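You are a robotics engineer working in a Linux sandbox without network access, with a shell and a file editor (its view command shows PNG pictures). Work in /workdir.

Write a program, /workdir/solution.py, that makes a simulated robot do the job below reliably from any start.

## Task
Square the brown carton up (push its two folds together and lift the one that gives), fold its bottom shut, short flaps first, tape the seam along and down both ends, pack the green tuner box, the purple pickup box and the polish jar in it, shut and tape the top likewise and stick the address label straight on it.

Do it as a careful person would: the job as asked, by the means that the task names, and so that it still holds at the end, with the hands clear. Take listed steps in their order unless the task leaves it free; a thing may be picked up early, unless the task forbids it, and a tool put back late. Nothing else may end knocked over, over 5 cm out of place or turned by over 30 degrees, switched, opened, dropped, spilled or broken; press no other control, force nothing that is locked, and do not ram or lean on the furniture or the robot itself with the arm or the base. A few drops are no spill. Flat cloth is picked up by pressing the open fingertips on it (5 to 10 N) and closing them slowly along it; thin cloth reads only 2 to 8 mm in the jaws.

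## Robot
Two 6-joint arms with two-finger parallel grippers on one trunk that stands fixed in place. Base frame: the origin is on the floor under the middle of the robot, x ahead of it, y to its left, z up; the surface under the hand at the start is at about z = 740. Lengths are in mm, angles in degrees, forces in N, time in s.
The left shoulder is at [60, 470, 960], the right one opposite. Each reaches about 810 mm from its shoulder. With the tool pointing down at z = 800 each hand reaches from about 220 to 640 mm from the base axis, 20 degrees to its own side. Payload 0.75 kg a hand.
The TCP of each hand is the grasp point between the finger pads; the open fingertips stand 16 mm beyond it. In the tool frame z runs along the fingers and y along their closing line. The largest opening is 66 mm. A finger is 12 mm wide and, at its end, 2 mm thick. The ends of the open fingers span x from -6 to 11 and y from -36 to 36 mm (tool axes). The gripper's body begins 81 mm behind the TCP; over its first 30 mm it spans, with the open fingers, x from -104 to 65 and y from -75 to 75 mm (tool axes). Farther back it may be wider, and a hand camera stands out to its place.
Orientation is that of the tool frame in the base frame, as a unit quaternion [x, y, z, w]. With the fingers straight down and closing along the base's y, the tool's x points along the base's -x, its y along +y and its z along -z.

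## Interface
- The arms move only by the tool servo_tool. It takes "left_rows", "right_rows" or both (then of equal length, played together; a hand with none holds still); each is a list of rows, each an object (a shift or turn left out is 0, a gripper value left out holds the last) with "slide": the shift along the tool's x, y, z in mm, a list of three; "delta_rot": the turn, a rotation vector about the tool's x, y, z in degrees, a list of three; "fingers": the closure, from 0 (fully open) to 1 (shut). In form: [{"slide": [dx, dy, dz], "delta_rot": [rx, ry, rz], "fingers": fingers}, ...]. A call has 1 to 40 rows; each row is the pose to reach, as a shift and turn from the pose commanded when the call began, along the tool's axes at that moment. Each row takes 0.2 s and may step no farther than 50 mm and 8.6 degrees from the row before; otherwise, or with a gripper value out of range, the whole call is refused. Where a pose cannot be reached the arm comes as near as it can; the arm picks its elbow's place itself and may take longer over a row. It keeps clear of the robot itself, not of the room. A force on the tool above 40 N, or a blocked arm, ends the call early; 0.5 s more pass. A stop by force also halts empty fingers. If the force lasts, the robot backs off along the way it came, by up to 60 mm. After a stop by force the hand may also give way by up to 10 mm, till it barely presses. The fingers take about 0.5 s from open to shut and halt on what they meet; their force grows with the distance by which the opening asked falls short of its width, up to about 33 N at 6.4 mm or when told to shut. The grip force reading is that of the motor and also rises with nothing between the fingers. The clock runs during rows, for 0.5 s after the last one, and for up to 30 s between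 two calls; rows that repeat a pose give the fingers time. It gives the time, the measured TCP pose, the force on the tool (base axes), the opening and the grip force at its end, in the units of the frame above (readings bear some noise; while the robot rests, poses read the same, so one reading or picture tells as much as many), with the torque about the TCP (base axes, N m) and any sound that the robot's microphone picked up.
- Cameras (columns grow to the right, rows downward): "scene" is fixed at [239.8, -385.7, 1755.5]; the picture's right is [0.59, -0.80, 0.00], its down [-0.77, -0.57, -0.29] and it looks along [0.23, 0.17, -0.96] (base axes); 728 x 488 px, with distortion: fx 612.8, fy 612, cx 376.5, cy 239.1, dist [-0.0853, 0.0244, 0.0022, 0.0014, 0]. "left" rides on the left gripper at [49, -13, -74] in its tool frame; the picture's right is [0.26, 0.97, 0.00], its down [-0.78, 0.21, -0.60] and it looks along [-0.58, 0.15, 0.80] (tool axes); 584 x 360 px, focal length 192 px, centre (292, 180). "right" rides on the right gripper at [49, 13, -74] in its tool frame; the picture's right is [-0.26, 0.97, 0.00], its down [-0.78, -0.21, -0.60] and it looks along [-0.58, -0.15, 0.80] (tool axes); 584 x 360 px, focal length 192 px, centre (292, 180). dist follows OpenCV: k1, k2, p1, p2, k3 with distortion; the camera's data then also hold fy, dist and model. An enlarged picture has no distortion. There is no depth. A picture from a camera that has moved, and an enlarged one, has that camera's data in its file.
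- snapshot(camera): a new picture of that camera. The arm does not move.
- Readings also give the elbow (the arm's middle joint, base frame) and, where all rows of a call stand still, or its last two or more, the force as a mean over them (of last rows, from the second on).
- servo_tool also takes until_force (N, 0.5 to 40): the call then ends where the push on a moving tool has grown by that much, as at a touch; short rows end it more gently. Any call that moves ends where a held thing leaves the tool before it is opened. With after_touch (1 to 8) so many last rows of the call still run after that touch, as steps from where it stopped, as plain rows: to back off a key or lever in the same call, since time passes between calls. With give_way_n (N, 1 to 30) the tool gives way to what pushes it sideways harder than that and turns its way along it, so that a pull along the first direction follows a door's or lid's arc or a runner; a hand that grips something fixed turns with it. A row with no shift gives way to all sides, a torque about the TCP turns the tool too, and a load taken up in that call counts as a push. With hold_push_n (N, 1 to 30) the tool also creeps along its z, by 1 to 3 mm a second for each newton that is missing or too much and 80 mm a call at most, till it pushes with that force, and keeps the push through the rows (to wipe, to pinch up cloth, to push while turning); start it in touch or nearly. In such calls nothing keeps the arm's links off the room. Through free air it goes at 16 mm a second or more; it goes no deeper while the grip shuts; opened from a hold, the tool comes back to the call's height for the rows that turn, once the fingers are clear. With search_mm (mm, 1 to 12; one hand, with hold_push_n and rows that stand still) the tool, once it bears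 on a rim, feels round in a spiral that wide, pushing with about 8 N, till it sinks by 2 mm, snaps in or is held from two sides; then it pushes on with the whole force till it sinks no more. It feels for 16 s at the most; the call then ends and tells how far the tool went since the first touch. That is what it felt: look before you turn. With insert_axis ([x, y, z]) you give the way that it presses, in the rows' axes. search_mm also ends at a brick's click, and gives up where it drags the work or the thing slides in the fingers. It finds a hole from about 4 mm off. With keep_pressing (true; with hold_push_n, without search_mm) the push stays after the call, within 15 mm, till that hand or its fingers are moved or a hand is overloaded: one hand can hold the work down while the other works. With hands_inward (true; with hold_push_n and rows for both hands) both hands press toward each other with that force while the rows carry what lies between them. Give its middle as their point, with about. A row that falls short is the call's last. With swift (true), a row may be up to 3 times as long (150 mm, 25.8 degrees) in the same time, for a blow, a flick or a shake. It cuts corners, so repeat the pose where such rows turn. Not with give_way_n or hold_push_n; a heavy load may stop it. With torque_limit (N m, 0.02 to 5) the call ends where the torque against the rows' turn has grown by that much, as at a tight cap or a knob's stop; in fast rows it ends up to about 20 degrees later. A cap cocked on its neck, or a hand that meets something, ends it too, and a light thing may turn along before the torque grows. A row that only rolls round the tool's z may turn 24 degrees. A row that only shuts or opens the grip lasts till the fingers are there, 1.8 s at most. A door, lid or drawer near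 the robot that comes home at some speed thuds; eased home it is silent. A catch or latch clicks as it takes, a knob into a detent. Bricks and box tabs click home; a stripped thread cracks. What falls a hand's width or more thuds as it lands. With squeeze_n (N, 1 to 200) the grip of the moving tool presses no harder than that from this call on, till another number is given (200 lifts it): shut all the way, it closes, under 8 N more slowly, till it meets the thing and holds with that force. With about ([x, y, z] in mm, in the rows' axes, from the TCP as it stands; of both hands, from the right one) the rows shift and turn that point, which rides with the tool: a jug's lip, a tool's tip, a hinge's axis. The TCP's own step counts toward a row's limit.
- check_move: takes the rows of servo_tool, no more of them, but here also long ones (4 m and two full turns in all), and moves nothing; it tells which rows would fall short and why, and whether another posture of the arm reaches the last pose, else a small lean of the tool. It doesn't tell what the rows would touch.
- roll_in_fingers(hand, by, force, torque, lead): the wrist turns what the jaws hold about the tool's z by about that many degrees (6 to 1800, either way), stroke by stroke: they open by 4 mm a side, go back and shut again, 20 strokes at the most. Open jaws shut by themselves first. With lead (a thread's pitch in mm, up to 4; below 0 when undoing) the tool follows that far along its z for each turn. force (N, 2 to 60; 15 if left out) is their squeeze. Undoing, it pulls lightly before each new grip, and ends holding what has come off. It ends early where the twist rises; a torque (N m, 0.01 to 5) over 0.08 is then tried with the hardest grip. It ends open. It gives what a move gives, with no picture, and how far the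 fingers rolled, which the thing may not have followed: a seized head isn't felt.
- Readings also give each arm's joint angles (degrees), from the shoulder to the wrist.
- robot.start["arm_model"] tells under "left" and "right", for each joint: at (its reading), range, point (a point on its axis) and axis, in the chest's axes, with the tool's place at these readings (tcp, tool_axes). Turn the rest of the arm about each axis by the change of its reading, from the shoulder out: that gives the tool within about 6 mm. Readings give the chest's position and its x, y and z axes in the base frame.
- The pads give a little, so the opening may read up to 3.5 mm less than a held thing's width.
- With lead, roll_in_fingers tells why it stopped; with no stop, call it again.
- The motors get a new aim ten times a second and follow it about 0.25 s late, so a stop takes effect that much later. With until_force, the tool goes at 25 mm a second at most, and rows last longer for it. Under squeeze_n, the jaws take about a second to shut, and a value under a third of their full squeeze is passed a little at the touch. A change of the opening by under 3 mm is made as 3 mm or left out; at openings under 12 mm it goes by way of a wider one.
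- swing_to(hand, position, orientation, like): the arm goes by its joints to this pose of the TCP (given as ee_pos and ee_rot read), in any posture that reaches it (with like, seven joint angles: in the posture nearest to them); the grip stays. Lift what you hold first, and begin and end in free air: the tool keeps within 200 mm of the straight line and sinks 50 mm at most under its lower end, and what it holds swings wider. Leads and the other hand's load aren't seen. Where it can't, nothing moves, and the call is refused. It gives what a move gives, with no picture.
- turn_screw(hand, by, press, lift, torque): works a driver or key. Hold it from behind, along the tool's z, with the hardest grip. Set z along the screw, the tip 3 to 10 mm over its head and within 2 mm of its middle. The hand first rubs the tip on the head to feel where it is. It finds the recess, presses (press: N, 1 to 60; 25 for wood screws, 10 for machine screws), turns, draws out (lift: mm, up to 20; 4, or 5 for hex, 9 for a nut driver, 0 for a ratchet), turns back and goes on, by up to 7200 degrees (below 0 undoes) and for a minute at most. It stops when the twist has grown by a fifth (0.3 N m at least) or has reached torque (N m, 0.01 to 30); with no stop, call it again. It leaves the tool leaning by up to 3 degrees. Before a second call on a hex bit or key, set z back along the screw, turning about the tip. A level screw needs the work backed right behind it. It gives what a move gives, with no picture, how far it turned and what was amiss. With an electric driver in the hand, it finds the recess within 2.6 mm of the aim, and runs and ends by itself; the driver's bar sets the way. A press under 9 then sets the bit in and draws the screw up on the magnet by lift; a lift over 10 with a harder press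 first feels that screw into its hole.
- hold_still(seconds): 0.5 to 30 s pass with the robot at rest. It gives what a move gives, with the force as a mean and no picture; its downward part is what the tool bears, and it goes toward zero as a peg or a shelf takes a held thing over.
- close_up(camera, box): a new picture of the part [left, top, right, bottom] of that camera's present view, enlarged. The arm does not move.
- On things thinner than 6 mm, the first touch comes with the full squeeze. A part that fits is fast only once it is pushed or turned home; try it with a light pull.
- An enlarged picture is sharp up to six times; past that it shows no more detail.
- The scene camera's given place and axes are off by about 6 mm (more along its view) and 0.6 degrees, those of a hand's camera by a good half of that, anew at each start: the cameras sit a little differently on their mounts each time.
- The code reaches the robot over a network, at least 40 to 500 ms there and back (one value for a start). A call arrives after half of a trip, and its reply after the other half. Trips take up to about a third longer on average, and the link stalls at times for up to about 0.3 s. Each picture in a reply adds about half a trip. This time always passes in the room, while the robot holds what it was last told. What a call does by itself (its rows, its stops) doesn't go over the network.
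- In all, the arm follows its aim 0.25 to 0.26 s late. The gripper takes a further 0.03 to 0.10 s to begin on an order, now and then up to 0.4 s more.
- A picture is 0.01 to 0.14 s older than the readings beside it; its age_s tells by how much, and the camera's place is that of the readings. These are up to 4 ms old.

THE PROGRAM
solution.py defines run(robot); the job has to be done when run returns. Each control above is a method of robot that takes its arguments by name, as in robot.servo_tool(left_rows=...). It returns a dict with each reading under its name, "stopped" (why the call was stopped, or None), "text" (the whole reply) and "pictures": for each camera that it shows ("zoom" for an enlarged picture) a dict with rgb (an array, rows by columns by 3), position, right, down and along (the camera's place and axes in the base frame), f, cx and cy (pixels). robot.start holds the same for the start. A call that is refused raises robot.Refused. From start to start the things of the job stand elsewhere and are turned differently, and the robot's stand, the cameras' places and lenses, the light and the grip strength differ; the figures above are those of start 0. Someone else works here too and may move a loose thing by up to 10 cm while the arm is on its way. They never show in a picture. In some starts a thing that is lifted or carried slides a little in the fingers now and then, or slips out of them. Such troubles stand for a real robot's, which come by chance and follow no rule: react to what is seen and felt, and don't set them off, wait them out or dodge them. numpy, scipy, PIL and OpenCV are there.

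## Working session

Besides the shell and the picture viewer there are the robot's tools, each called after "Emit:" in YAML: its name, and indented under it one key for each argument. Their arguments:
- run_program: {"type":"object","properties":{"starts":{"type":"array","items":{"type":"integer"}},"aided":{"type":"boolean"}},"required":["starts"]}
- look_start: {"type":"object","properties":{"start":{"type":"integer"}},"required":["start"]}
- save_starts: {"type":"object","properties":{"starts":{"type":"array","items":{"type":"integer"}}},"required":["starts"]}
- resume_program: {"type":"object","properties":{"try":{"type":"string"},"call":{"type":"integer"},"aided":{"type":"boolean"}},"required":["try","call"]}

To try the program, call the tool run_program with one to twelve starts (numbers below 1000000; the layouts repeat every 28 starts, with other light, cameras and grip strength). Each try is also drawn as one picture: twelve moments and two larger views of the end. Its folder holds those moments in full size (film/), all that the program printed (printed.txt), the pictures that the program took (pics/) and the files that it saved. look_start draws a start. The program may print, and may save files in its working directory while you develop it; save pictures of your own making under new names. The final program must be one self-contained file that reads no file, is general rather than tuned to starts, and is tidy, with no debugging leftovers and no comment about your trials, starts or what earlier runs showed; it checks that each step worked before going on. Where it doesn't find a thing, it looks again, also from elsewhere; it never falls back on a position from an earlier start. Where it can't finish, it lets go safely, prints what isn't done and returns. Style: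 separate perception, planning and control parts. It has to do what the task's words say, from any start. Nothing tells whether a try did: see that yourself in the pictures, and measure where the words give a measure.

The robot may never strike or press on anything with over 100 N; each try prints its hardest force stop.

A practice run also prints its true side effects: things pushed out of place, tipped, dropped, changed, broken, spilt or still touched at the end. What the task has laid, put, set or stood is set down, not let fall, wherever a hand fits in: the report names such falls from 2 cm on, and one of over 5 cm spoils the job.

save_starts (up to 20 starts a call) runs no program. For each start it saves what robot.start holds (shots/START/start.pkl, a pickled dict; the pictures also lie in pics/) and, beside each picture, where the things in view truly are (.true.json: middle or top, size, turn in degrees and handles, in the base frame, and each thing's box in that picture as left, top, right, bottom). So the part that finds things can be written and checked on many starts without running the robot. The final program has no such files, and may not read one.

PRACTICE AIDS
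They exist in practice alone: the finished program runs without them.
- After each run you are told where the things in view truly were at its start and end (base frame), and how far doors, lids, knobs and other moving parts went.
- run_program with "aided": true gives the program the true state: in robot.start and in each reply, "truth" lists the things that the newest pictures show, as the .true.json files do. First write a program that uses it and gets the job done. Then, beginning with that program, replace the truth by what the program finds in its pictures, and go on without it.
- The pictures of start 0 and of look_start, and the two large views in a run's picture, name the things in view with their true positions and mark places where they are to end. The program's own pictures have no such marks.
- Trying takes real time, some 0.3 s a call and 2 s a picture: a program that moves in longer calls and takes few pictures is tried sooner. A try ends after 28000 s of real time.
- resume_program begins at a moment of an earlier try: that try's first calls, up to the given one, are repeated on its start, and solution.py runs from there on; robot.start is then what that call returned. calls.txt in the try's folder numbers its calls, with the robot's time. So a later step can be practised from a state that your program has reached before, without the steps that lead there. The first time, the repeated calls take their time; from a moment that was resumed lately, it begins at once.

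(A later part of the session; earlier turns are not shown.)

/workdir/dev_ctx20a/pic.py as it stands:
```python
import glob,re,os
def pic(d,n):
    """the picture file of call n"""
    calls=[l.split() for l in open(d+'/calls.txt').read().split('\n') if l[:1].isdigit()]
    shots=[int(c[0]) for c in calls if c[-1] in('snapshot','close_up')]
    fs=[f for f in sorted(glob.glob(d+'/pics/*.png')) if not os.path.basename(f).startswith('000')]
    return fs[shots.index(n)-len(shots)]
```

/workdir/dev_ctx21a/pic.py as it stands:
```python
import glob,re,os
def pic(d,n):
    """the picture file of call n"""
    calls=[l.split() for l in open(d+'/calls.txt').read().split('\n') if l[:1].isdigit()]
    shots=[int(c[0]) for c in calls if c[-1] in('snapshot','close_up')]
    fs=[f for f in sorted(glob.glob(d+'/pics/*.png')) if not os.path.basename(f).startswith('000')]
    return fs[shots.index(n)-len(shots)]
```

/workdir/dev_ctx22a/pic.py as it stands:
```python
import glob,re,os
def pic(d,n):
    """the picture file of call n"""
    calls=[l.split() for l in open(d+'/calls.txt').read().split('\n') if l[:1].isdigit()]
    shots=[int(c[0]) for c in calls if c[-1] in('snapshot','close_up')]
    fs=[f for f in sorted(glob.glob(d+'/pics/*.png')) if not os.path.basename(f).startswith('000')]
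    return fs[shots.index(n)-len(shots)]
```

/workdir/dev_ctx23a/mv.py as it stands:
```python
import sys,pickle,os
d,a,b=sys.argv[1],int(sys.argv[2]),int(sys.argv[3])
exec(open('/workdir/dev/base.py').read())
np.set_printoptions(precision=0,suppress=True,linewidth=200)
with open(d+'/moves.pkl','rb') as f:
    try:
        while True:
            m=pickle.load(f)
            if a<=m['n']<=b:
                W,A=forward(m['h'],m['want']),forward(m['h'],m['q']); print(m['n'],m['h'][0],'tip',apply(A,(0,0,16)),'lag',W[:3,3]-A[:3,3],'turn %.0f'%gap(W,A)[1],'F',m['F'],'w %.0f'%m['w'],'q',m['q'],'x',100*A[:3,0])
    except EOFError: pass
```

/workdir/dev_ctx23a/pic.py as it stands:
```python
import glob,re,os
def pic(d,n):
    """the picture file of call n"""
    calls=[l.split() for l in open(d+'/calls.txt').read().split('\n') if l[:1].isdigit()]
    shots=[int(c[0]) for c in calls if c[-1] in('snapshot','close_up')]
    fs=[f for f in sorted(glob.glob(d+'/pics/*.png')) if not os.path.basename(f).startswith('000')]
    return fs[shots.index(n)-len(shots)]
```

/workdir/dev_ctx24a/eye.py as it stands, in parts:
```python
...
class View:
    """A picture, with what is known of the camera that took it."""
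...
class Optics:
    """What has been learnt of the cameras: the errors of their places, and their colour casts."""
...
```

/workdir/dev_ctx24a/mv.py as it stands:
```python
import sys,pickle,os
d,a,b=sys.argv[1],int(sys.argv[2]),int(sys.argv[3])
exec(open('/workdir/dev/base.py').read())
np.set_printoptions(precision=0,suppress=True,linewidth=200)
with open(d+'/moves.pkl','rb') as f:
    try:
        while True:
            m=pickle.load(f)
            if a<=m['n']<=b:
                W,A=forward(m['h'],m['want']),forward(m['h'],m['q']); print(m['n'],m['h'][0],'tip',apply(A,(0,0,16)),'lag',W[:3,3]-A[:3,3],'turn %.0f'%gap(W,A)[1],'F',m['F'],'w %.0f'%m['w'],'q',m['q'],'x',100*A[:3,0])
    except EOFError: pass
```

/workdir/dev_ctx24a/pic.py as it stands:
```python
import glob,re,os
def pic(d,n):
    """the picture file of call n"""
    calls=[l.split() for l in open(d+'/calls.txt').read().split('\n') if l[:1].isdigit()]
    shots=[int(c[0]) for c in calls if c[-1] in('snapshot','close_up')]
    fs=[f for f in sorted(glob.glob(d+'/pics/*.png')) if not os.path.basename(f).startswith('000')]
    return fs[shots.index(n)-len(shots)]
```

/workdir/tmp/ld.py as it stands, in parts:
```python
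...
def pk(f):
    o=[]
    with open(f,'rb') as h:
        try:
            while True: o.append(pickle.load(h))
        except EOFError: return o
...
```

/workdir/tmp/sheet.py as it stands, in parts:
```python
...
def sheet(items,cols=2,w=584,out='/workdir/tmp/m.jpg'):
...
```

```bash
cd /workdir; grep -n "^def best" -A14 dev/geo.py; grep -n "^def strain" -A14 dev/geo.py; grep -n "^class Gun" -A48 dev/find.py; grep -n "^def search(" -A28 dev/find.py; python3 dev/t9.py "
for v in [(544,-412,10),(524,-412,10),(625,-416,9),(568,-759,-35),(285,-345,-66),(273,-337,-66),(450,-450,0),(400,-500,20),(400,-500,-30),(500,-500,60),(500,-500,-60),(500,-500,120),(500,-500,180)]:
    F=place(*v,TABLE); T=F@pose(29*Z)@GUN_GRASP
    try: plan_gun(F,GUN_GRASP); ok='ok'
    except Trouble as e: ok=str(e)
    print(v,round(strain('right',[shifted(T,110*Z),T]),1),ok)
" 2>&1 | tail -30
```

```text
81:def best(options, cost, what, limit=4.0):
82-    """The option of the least cost, which has to be under the limit."""
83-    value, option = min(((cost(o), o) for o in options), key=lambda pair: pair[0], default=(np.inf, None))
84-    if value > limit:
85-        raise Trouble('no way to %s' % what)
86-    return option
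77:def strain(hand, path):
78-    return shortfall(ease(hand, path), 20, 3)
79-
80-
81-def best(options, cost, what, limit=4.0):
82-    """The option of the least cost, which has to be under the limit."""
83-    value, option = min(((cost(o), o) for o in options), key=lambda pair: pair[0], default=(np.inf, None))
84-    if value > limit:
85-        raise Trouble('no way to %s' % what)
86-    return option
44:class Gun(Thing):
45-    """The tape gun. It lies flat on its plate; after a fall it may lie upside down or stand on the rim of its roll."""
46-
47-    STANCES = {'flat': pose(29 * Z), 'upside down': pose(29 * Z, rot(X, 180)),
48-               'roller up': pose(53 * Z, ry(-20) @ rot(X, -90)), 'roller down': pose(60 * Z, ry(-8) @ rot(X, 90))}
49-
50-    def __init__(self):
51-        super().__init__('tape gun', {}, [], (), [((108, 108, 58), pose()), ((140, 26, 48), pose((-124, -23, 0))), ((70, 60, 58), pose((85, -46, 0)))])
52-        self.lay('flat')
53-
54-    @property
55-    def middle(self):
56-        """The gun's own frame, in the middle of its roll."""
57-        return self.frame @ pose(29 * Z)
58-
59-    def lay(self, lie, fallen=False):
60-        self.lie, self.stance = lie, self.STANCES[lie] @ pose(-29 * Z)
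61-        handle, roll, strip = (apply(self.STANCES[lie], solid) for solid in (HANDLE, ROLL, STRIP))
62-        self.solids = {'red': [handle], 'brown': [roll, strip] if fallen else [roll]}
63-        self.patches = [(colour, solid[:, 2].mean() + 6, np.ptp(solid, axis=0)[:2] + more, solid[:, :2].mean(0))
64-                        for colour, solid, more in (('red', handle, (0, 8)), ('brown', roll, (-9, -9)))]
65-        self.turns = range(-180, 180, 7) if fallen else range(-70, 71, 7)
66-
67-
68-def things_of_the_job():
69-    flat = carton_solids(lying_frame(0, 0, 0, 2.0), 2.0, (0,) * 4, (0,) * 4)
70-    things = [Thing('flat carton', {'brown': [s - TABLE * Z for s in flat]}, [('brown', 8, (274, 412), (0, -85))],
71-                    range(-40, 41, 5), [((274, 414, 14), pose(-85 * Y))]),
72-              Thing('label feeder', {'white': [cuboid(LABEL, (-60, 0, FEEDER[2]))]},
73-                    [('white', FEEDER[2], LABEL[:2], (-60, 0)), ('dark', 50, (110, 120), (10, 0))], range(-60, 61, 8),
74-                    [(FEEDER, pose()), ((46, 76, 77), pose(-60 * X))]),
75-              Thing('leaflet', {'white': [apply(EASEL, cuboid((1, 420, 297), (0, 0, 148)))]}, [('white', 0, (30, 400), (15, 0))], range(-21, 22, 3),
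76-                    [((160, 430, 305), EASEL @ pose(75 * X))])]
77-    return {t.name: t for t in things + [Gun()] + [Item(name) for name in ITEMS]}
78-
79-
80-def search(views, thing, middle, reach, cell=4.0):
81-    """Where, within reach of the middle, the views best show the thing's patches; and how well, up to 1."""
82-    half = int(np.ceil(max(np.hypot(*(np.abs(m) + np.divide(s, 2))) for _, _, s, m in thing.patches) / cell)) + 5
83-    xs, ys = (c + cell * np.arange(-half - int(r / cell), half + int(r / cell) + 1) for c, r in zip(middle, np.broadcast_to(reach, 2)))
84-    grid = np.dstack(np.meshgrid(xs, ys, indexing='ij'))
85-    maps = []
86-    for colour, height, _, _ in thing.patches:
87-        points = np.dstack([grid, np.full(grid.shape[:2], thing.z + height)])
88-        total, weight = np.zeros((2, *grid.shape[:2]), np.float32)
89-        for view in views:
90-            px = view.project(points)
91-            seen = sample(view.hidden, px, 1) == 0
92-            total += seen * (2 * sample(view.score(colour), px) - 1)
80:def search(views, thing, middle, reach, cell=4.0):
81-    """Where, within reach of the middle, the views best show the thing's patches; and how well, up to 1."""
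82-    half = int(np.ceil(max(np.hypot(*(np.abs(m) + np.divide(s, 2))) for _, _, s, m in thing.patches) / cell)) + 5
83-    xs, ys = (c + cell * np.arange(-half - int(r / cell), half + int(r / cell) + 1) for c, r in zip(middle, np.broadcast_to(reach, 2)))
84-    grid = np.dstack(np.meshgrid(xs, ys, indexing='ij'))
85-    maps = []
86-    for colour, height, _, _ in thing.patches:
87-        points = np.dstack([grid, np.full(grid.shape[:2], thing.z + height)])
88-        total, weight = np.zeros((2, *grid.shape[:2]), np.float32)
89-        for view in views:
90-            px = view.project(points)
91-            seen = sample(view.hidden, px, 1) == 0
92-            total += seen * (2 * sample(view.score(colour), px) - 1)
93-            weight += seen
94-        maps.append(total / (weight + 0.05))
95-    local, found = cell * np.dstack(np.meshgrid(*[np.arange(-half, half + 1)] * 2, indexing='ij')), []
96-    for turn in thing.turns:
97-        match = 0
98-        for evidence, (_, _, size, centre) in zip(maps, thing.patches):
99-            out = (np.abs(local @ rz(turn)[:2, :2] - centre) - np.divide(size, 2)).max(2)
100-            inside, ring = out < 0, (out > 2) & (out < 18)
101-            match = match + cv2.matchTemplate(evidence, (inside / inside.sum() - ring / ring.sum()).astype(np.float32), cv2.TM_CCORR)
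102-        i, j = np.unravel_index(np.argmax(match), match.shape)
103-        found.append((float(match[i, j]) / 2 / len(maps), xs[i + half], ys[j + half], turn))
104-    quality, *values = max(found)
105-    return np.array(values, float), quality
106-
107-
108-def locate(views, thing, middle, reach):
plan reach the tape gun 10 0.7
(544, -412, 10) 17.7 ok
plan reach the tape gun 10 0.7
(524, -412, 10) 15.6 ok
plan reach the tape gun 10 0.8
(625, -416, 9) 18.7 ok
plan reach the tape gun -10 1.0
(568, -759, -35) 31.6 ok
plan reach the tape gun -5 10.1
(285, -345, -66) 11.1 ok
plan reach the tape gun -14 10.7
(273, -337, -66) 16.3 ok
plan reach the tape gun 10 1.1
(450, -450, 0) 49.0 ok
plan reach the tape gun 10 0.7
(400, -500, 20) 3.9 ok
plan reach the tape gun -14 2.5
(400, -500, -30) 6.2 ok
plan reach the tape gun 0 0.0
(500, -500, 60) 0.0 ok
plan reach the tape gun 0 0.0
(500, -500, -60) 0.0 ok
plan reach the tape gun -10 1.2
(500, -500, 120) 49.0 ok
(500, -500, 180) 49.0 no way to reach the tape gun
```

```bash
cd /workdir; cat tmp/ld.py | head -20; cat tmp/sheet.py; ls runs/110_start313 runs/110_start313/pics | head -60; grep -n "^def keep" -A8 dev/dbg.py; grep -n "GUN\b\|^HANDLE\|^ROLL\|^STRIP\|^NOSE" dev/shape.py
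```

```text
import json,glob
from PIL import Image
def pk(f):
    o=[]
    with open(f,'rb') as h:
        try:
            while True: o.append(pickle.load(h))
        except EOFError: return o
def load(d,upto=10**9):
    d='/workdir/runs/'+d; sts=pk(d+'/states.pkl'); mv=pk(d+'/moves.pkl'); op=Optics(); op.__dict__.update(copy.deepcopy(sts[0]['optics']))
    calls=[l.split() for l in open(d+'/calls.txt').read().split('\n') if l[:1].isdigit()]
    shots=[int(c[0]) for c in calls if c[-1] in('snapshot','close_up')]
    fs=[f for f in sorted(glob.glob(d+'/pics/*.png')) if not os.path.basename(f).startswith('000')]
    V={}
    class R: pass
    for n,f in zip(shots[-len(fs):],fs):
        if n>upto: break
        cam=os.path.basename(f)[4:-4]
        if cam not in('left','right','scene'): continue
        p=json.load(open(f[:-4]+'.json')); p['rgb']=np.array(Image.open(f).convert('RGB'))
import sys
exec(open('/workdir/dev/pic.py').read())
from PIL import Image, ImageDraw
def sheet(items,cols=2,w=584,out='/workdir/tmp/m.jpg'):
    ims=[]
    for it in items:
        d,n=it[:2]; f=pic('/workdir/runs/'+d,n); im=Image.open(f).convert('RGB')
        if len(it)>2: im=im.crop(it[2])
        im=im.resize((w,int(im.height*w/im.width)),Image.LANCZOS); ImageDraw.Draw(im).text((4,4),'%s #%d'%(d,n),fill=(255,255,0)); ims.append(im)
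    h=max(i.height for i in ims); rows=(len(ims)+cols-1)//cols
    S=Image.new('RGB',(cols*w,rows*h))
    for i,im in enumerate(ims): S.paste(im,((i%cols)*w,(i//cols)*h))
    S.save(out,quality=88)
runs/110_start313:
calls.txt
film
film.png
keep_gun.pkl
log.txt
moves.pkl
notes.txt
pics
printed.txt
solution.py
states.pkl

runs/110_start313/pics:
000_left.json
000_left.png
000_right.json
000_right.png
000_scene.json
000_scene.png
006_left.json
006_left.png
007_right.json
007_right.png
008_scene.json
008_scene.png
012_left.json
012_left.png
013_right.json
013_right.png
017_left.json
017_left.png
018_right.json
018_right.png
023_left.json
023_left.png
024_right.json
024_right.png
030_left.json
030_left.png
031_right.json
031_right.png
035_left.json
035_left.png
036_right.json
036_right.png
037_scene.json
037_scene.png
038_scene.json
038_scene.png
041_right.json
041_right.png
050_right.json
050_right.png
060_right.json
060_right.png
062_right.json
062_right.png
065_right.json
065_right.png
122:def keep(name,views,*extra):
123-    with open('keep_%s.pkl'%name,'ab') as f: pickle.dump(([{k:(v.__dict__ if k=='optics' else v) for k,v in w.__dict__.items() if k not in('scores','tones')} for w in views],extra),f)
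124-AIDED=lambda: bool(TRUTH)
125-def wrap(name,after,cls=Job):
126-    f=getattr(cls,name)
127-    def g(self,*a,**k):
128-        r=f(self,*a,**k); after(self,r,*a); return r
129-    setattr(cls,name,g)
130-def fmt(x):
112:HANDLE = cuboid((129, 18, 29), (-125, -24, 0))
113:ROLL = cylinder(52.5, -23, 25, 24) + (0, 1.5, 0)
114:ROLLER = vec(105.0, -63.5, 0)
115:NOSE = vec(118.0, -56, -29)
117:STRIP = np.array([(x, y, z) for x, y in ((47, 23), (46, 22), (95, -70), (94, -71)) for z in (-23, 25)], float)
118:GUN = np.vstack([cylinder(54, -29, 29, 8), lattice((94, 118), (-74, -38), (-29, 29)), lattice((-193, -130), (-33, -11), (-18, 18))])
```

```bash
cd /workdir; python3 - <<'E'
exec(open('tmp/sheet.py').read())
sheet([('110_start313',57),('110_start313',59),('110_start318',55),('110_start318',77)],2,640)
E
```

```text
Traceback (most recent call last):
  File "<stdin>", line 2, in <module>
  File "<string>", line 7, in sheet
  File "<string>", line 7, in pic
ValueError: 57 is not in list
```

View /workdir/tmp/m.jpg

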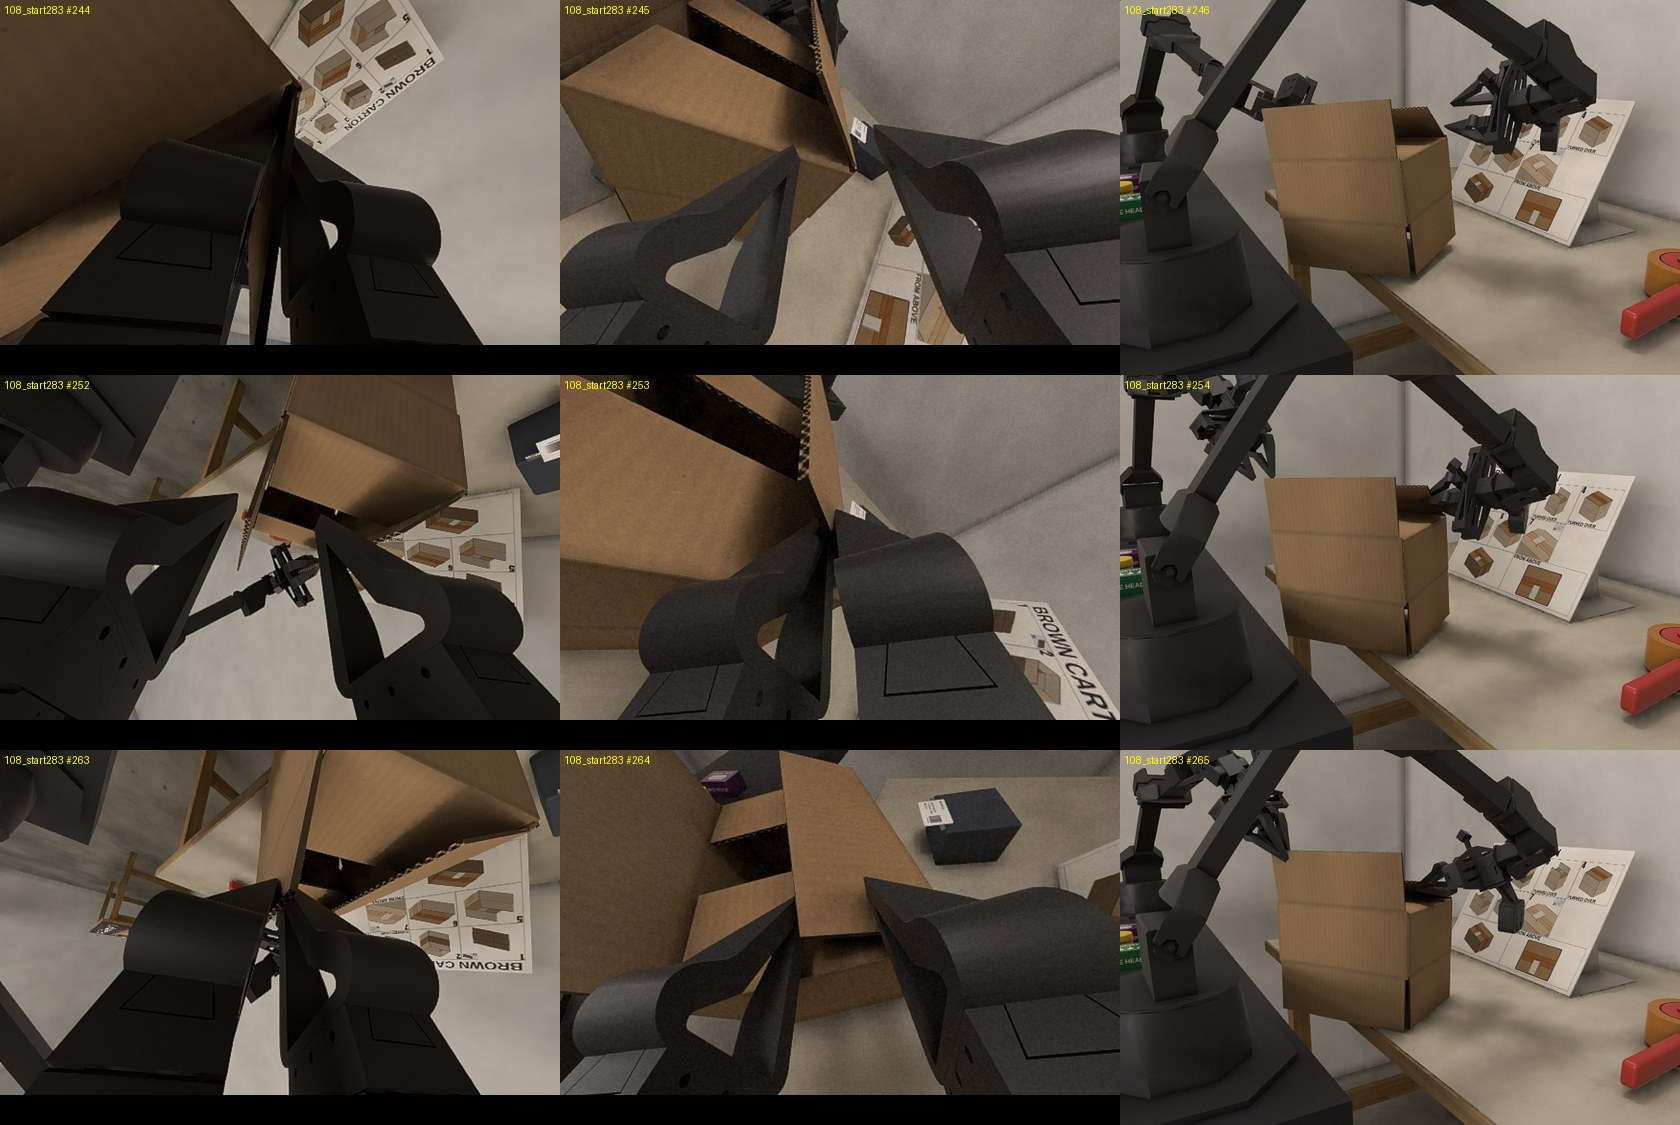

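```bash
cd /workdir; cat > tmp/gk.py <<'E'
exec(open('/workdir/tmp/ld.py').read())
def cases(d):
    out=[]
    for vs,extra in pk('/workdir/runs/%s/keep_gun.pkl'%d):
        views=[]
        for w in vs:
            v=View.__new__(View); v.__dict__.update(w); op=Optics(); op.__dict__.update(w['optics']); v.optics=op; v.scores={}; views.append(v)
        out.append((views,extra))
    return out
E
grep -n "^class View" -A40 dev/eye.py | head -90; python3 dev/t9.py "
exec(open('/workdir/tmp/gk.py').read())
c=cases('110_start313'); print(c[0][0][0].__dict__.keys())
ims=[cases('110_start313')[1][0][1].rgb, cases('110_start318')[1][0][1].rgb, cases('110_start318')[2][0][1].rgb,cases('110_start315')[0][0][1].rgb]
Image.fromarray(np.vstack([np.hstack(ims[:2]),np.hstack(ims[2:])])).resize((1600,986)).save('/workdir/tmp/m.jpg')
"
```

```text
21:class View:
22-    """A picture, with what is known of the camera that took it."""
23-
24-    def __init__(self, camera, picture, read, optics):
25-        self.camera, self.read, self.optics = camera, read, optics
26-        rgb = np.ascontiguousarray(picture['rgb'][..., :3])
27-        self.f = vec(picture['f'], picture.get('fy', picture['f']))
28-        self.middle = vec(picture['cx'], picture['cy']) - 0.5
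29-        if np.any(picture.get('dist', 0)):
30-            K = np.array([[self.f[0], 0, self.middle[0]], [0, self.f[1], self.middle[1]], [0, 0, 1]])
31-            rgb = cv2.undistort(rgb, K, np.array(picture['dist'], float))
32-        self.rgb = rgb
33-        axes = Rotation.from_matrix(np.column_stack([picture[k] for k in ('right', 'down', 'along')])).as_matrix()
34-        self.mount = pose(picture['position'], axes)
35-        if camera in HANDS:
36-            self.mount = inv(forward(camera, read)) @ self.mount
37-        light = np.log(cv2.GaussianBlur(rgb.astype(np.float32), (0, 0), 0.7) + 6)
38-        self.tones = np.dstack([light[..., 0] - light[..., 1], light[..., 2] - light[..., 1], light[..., 1]])
39-        self.hidden = np.zeros(rgb.shape[:2], np.uint8)
40-        self.scores = {}
41-
42-    def pose(self, error=None):
43-        e = self.optics.error[self.camera] if error is None else error
44-        T = self.mount @ pose(e[-6:-3], from_rotvec(e[-3:]))
45-        return T if self.read is None else forward(self.camera, self.read + e[:6]) @ T
46-
47-    def from_tool(self):
48-        """The same picture, for things that are given in the tool frame."""
49-        view = copy.copy(self)
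50-        view.read, view.hidden = None, np.zeros_like(self.hidden)
51-        return view
52-
53-    def project(self, points, T=None):
54-        T = self.pose() if T is None else T
55-        P = (np.asarray(points, float) - T[:3, 3]) @ T[:3, :3]
56-        return P[..., :2] / np.maximum(P[..., 2:], 8.0) * self.f + self.middle
57-
58-    def cover(self, solids, T=None):
59-        T = self.pose() if T is None else T
60-        mask = np.zeros(self.rgb.shape[:2], np.uint8)
61-        for solid in solids:
dict_keys(['camera', 'read', 'optics', 'f', 'middle', 'rgb', 'mount', 'hidden', 'scores'])
```

View /workdir/tmp/m.jpg

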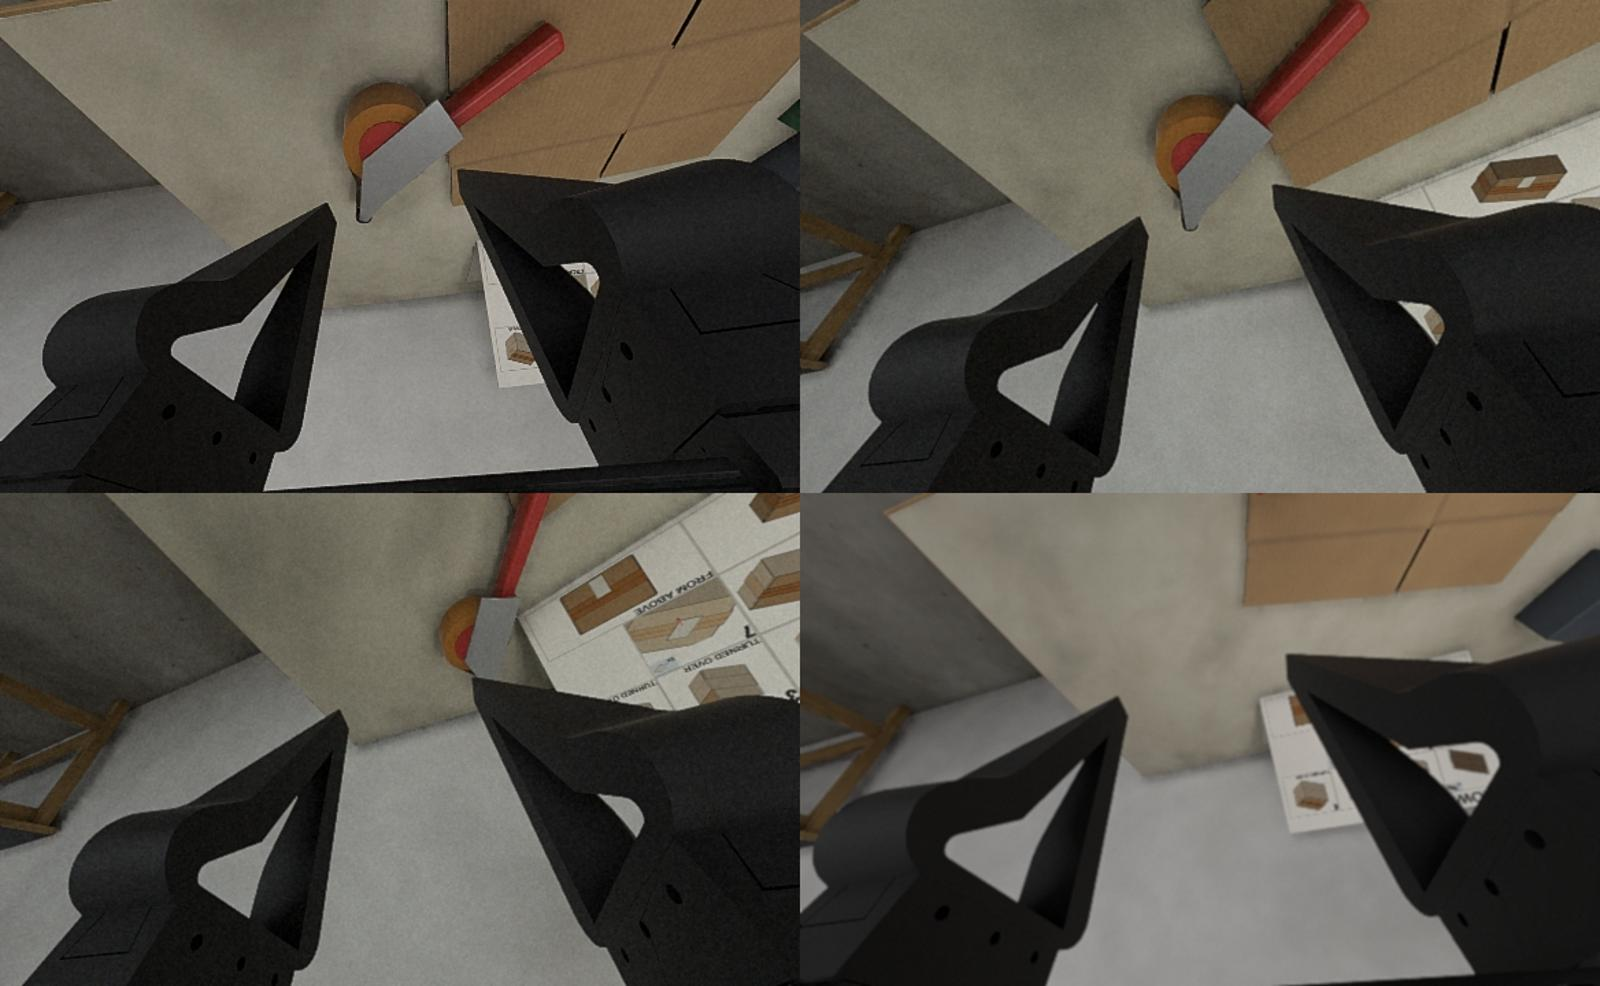

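```bash
cd /workdir; python3 dev/mv.py runs/110_start318 60 72 | cut -c1-220; echo; python3 dev/mv.py runs/110_start317 36 43 | cut -c1-220; grep -n "^SWING\|^HOISTING\|^LOWERING" dev/*.py; grep -n "    def travel" -A38 dev/job.py; grep -n "hoist\|right the" runs/110_start318/log.txt | cut -c1-200
```

```text
61 r tip [ 443. -376.  845.] lag [ 1.  1. -0.] turn 0 F [2. 1. 5.] w 53 q [ 30.  17. 114. -39.  53. -70.] x [ 49. -71.  50.]
62 r tip [ 443. -375.  801.] lag [ 1.  0. -1.] turn 0 F [2. 0. 5.] w 53 q [ 30.  23. 116. -43.  47. -63.] x [ 49. -71.  50.]
63 r tip [ 442. -375.  776.] lag [ 2.  0. -1.] turn 0 F [-1.  0.  5.] w 53 q [ 30.  27. 116. -45.  45. -60.] x [ 50. -71.  50.]
64 r tip [ 443. -374.  757.] lag [ 1. -1. -2.] turn 0 F [0. 1. 4.] w 53 q [ 30.  30. 116. -48.  42. -57.] x [ 50. -71.  50.]
65 r tip [ 442. -374.  755.] lag [ 1. -1. -0.] turn 1 F [-5. -4.  4.] w 22 q [ 30.  30. 116. -48.  42. -56.] x [ 50. -71.  50.]
66 r tip [ 566. -554. 1064.] lag [ 1. -0.  1.] turn 0 F [-17.   1. -13.] w 22 q [   1.   17.   68.  -25.   78. -122.] x [ 49. -72.  49.]
68 r tip [ 704. -545. 1064.] lag [-0.  0. -1.] turn 0 F [-23.   4. -11.] w 22 q [-7. 35. 43.  0. 64. -1.] x [-78.   8. -62.]
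70 r tip [ 702. -545. 1017.] lag [-2. -0. -8.] turn 1 F [ 9. -1. -2.] w 53 q [-7. 35. 51.  1. 58. -1.] x [-81.   9. -58.]
71 r tip [ 693. -545. 1133.] lag [  4.   0. -25.] turn 3 F [-11.   2.  -4.] w 53 q [-7. 42. 16.  0. 83. -0.] x [-77.   9. -63.]
72 r tip [ 573. -446. 1100.] lag [  2.  -1. -14.] turn 3 F [20.  3.  7.] w 53 q [  9.  24.  48. -16.  94.  53.] x [-64.  68. -36.]

36 r tip [ 342. -632.  754.] lag [ 1.  1. -1.] turn 0 F [-0. -1.  5.] w 53 q [-37.  17. 135.  33.  21. -78.] x [-95. -19. -26.]
37 r tip [ 342. -632.  753.] lag [2. 1. 0.] turn 0 F [ 0. -0.  4.] w 22 q [-37.  18. 135.  33.  21. -79.] x [-95. -19. -26.]
38 r tip [ 492. -601. 1061.] lag [ 2. -0.  2.] turn 0 F [-13.   4. -10.] w 22 q [-20.   9.  77.   8.  82. -32.] x [-95. -19. -25.]
40 r tip [ 665. -671. 1064.] lag [-0. -1. -1.] turn 0 F [-21.   5. -10.] w 22 q [ -14.   34.   45.  -16.   66. -154.] x [ 62. -48.  62.]
42 r tip [ 662. -666. 1010.] lag [-3.  2. -3.] turn 1 F [ 2. -0. -4.] w 53 q [ -13.   34.   53.  -17.   61. -152.] x [ 66. -48.  58.]
43 r tip [ 656. -665. 1128.] lag [  3.   2. -21.] turn 3 F [-9.  2. -3.] w 53 q [ -13.   43.   16.  -15.   86. -160.] x [ 63. -47.  62.]
dev/plan.py:363:SWING = [(0, 0), (3, 21), (15, 66), (42, 121), (78, 166), (112, 196), (153, 221)]
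dev/plan.py:364:HOISTING = [(0, 90)] + SWING + [(208, 246), (218, 310)]
dev/plan.py:365:LOWERING = [(338, 306), (318, 263)] + SWING[::-1]
30:    def travel(self, hand, T, fingers=None, then=(), without=()):
31-        """Takes a hand round the obstacles to a pose from which it can go on through the poses in then."""
32-        rig, other = self.rig, HANDS[hand == 'left']
33-        path = [T] + route(T, then, 60, 15)
34-        flip = int(min(ease(hand, path, 1), 12) > min(ease(hand, path, 0), 12) + 2)
35-        qs = postures(hand, T) or postures(hand, shifted(T, 60 * direction(bearing(hand, T[:3, 3]) + 180))) or [rig.arm[hand].want] * 2
36-        q, arm = nearest(hand, T, qs[flip]), rig.arm[hand]
37-        blocks = self.blocks(*without) + arm_blocks(other, rig.arm[other].q)
38-        for attempt in range(3):
39-            way = way_round(hand, arm.want, q, blocks, self.held[hand], attempt)
40-            stop = rig.drive({hand: way}, None if fingers is None else {hand: fingers}, push={hand: np.zeros(3)})['stopped']
41-            if not stop and not (arm.in_step and np.linalg.norm(arm.lag) < 14):
42-                rig.swing(hand, q)
43-            slipped = stop and 'left the tool' in stop
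44-            if slipped:
45-                self.lost = arm.at[:3, 3]
46-            if np.abs(arm.q - q).max() < 12:
47-                return
48-            arm.stay()
49-            if not slipped:
50-                rig.move(hand, shifted(arm.goal, 40 * Z))
51-        raise Trouble('the %s arm does not get through' % hand)
52-
53-    def holds(self, hand, width):
54-        return max(width - 6, 0.8) < self.rig.arm[hand].width < width + 4
55-
56-    def carry(self, hand, thing, width, T, then, onward=()):
57-        """Takes a held thing to a pose, and slowly through the onward ones. Tells whether it got there; else finds where it has fallen."""
58-        self.lost = self.rig.at(hand)[:3, 3]
59-        self.travel(hand, T, then=then, without=[thing.name])
60-        if onward and self.holds(hand, width):
61-            self.lost = onward[-1][:3, 3]
62-            if self.rig.move(hand, *onward, mm=12, deg=2)['stopped'] and self.holds(hand, width):
63-                self.rig.move(hand, onward[-1], mm=8, deg=1.5)
64-        if self.holds(hand, width):
65-            return True
66-        self.release(hand, 0)
67-        thing.z = SHELF if PLATFORM.distance(vec(*self.lost[:2], SHELF)) < 1 else TABLE
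68-        self.find_fallen(hand, thing, self.lost[:2])
6:[hoisted] #44 t=114 | R 428,-366,855 lag 1,1,2 F 0,-2,-7 w 53
11:plan right the tape gun ((1.65 (439,-368,859 439,-368,769 441,-371,790 447,-381,835 463,-403,8 3.5
14:   !69 stopped in row 4 (right hand): the force on the tool passed its limit at 40 N (the readings are from after the stop); the commanded pose is now the measured one < hoist_gun right_gun
16:[hoisted] #71 t=168 | R 693,-545,1133 lag 4,0,-25 F -11,2,-4 w 53 q -7,42,16,0,83,0
```

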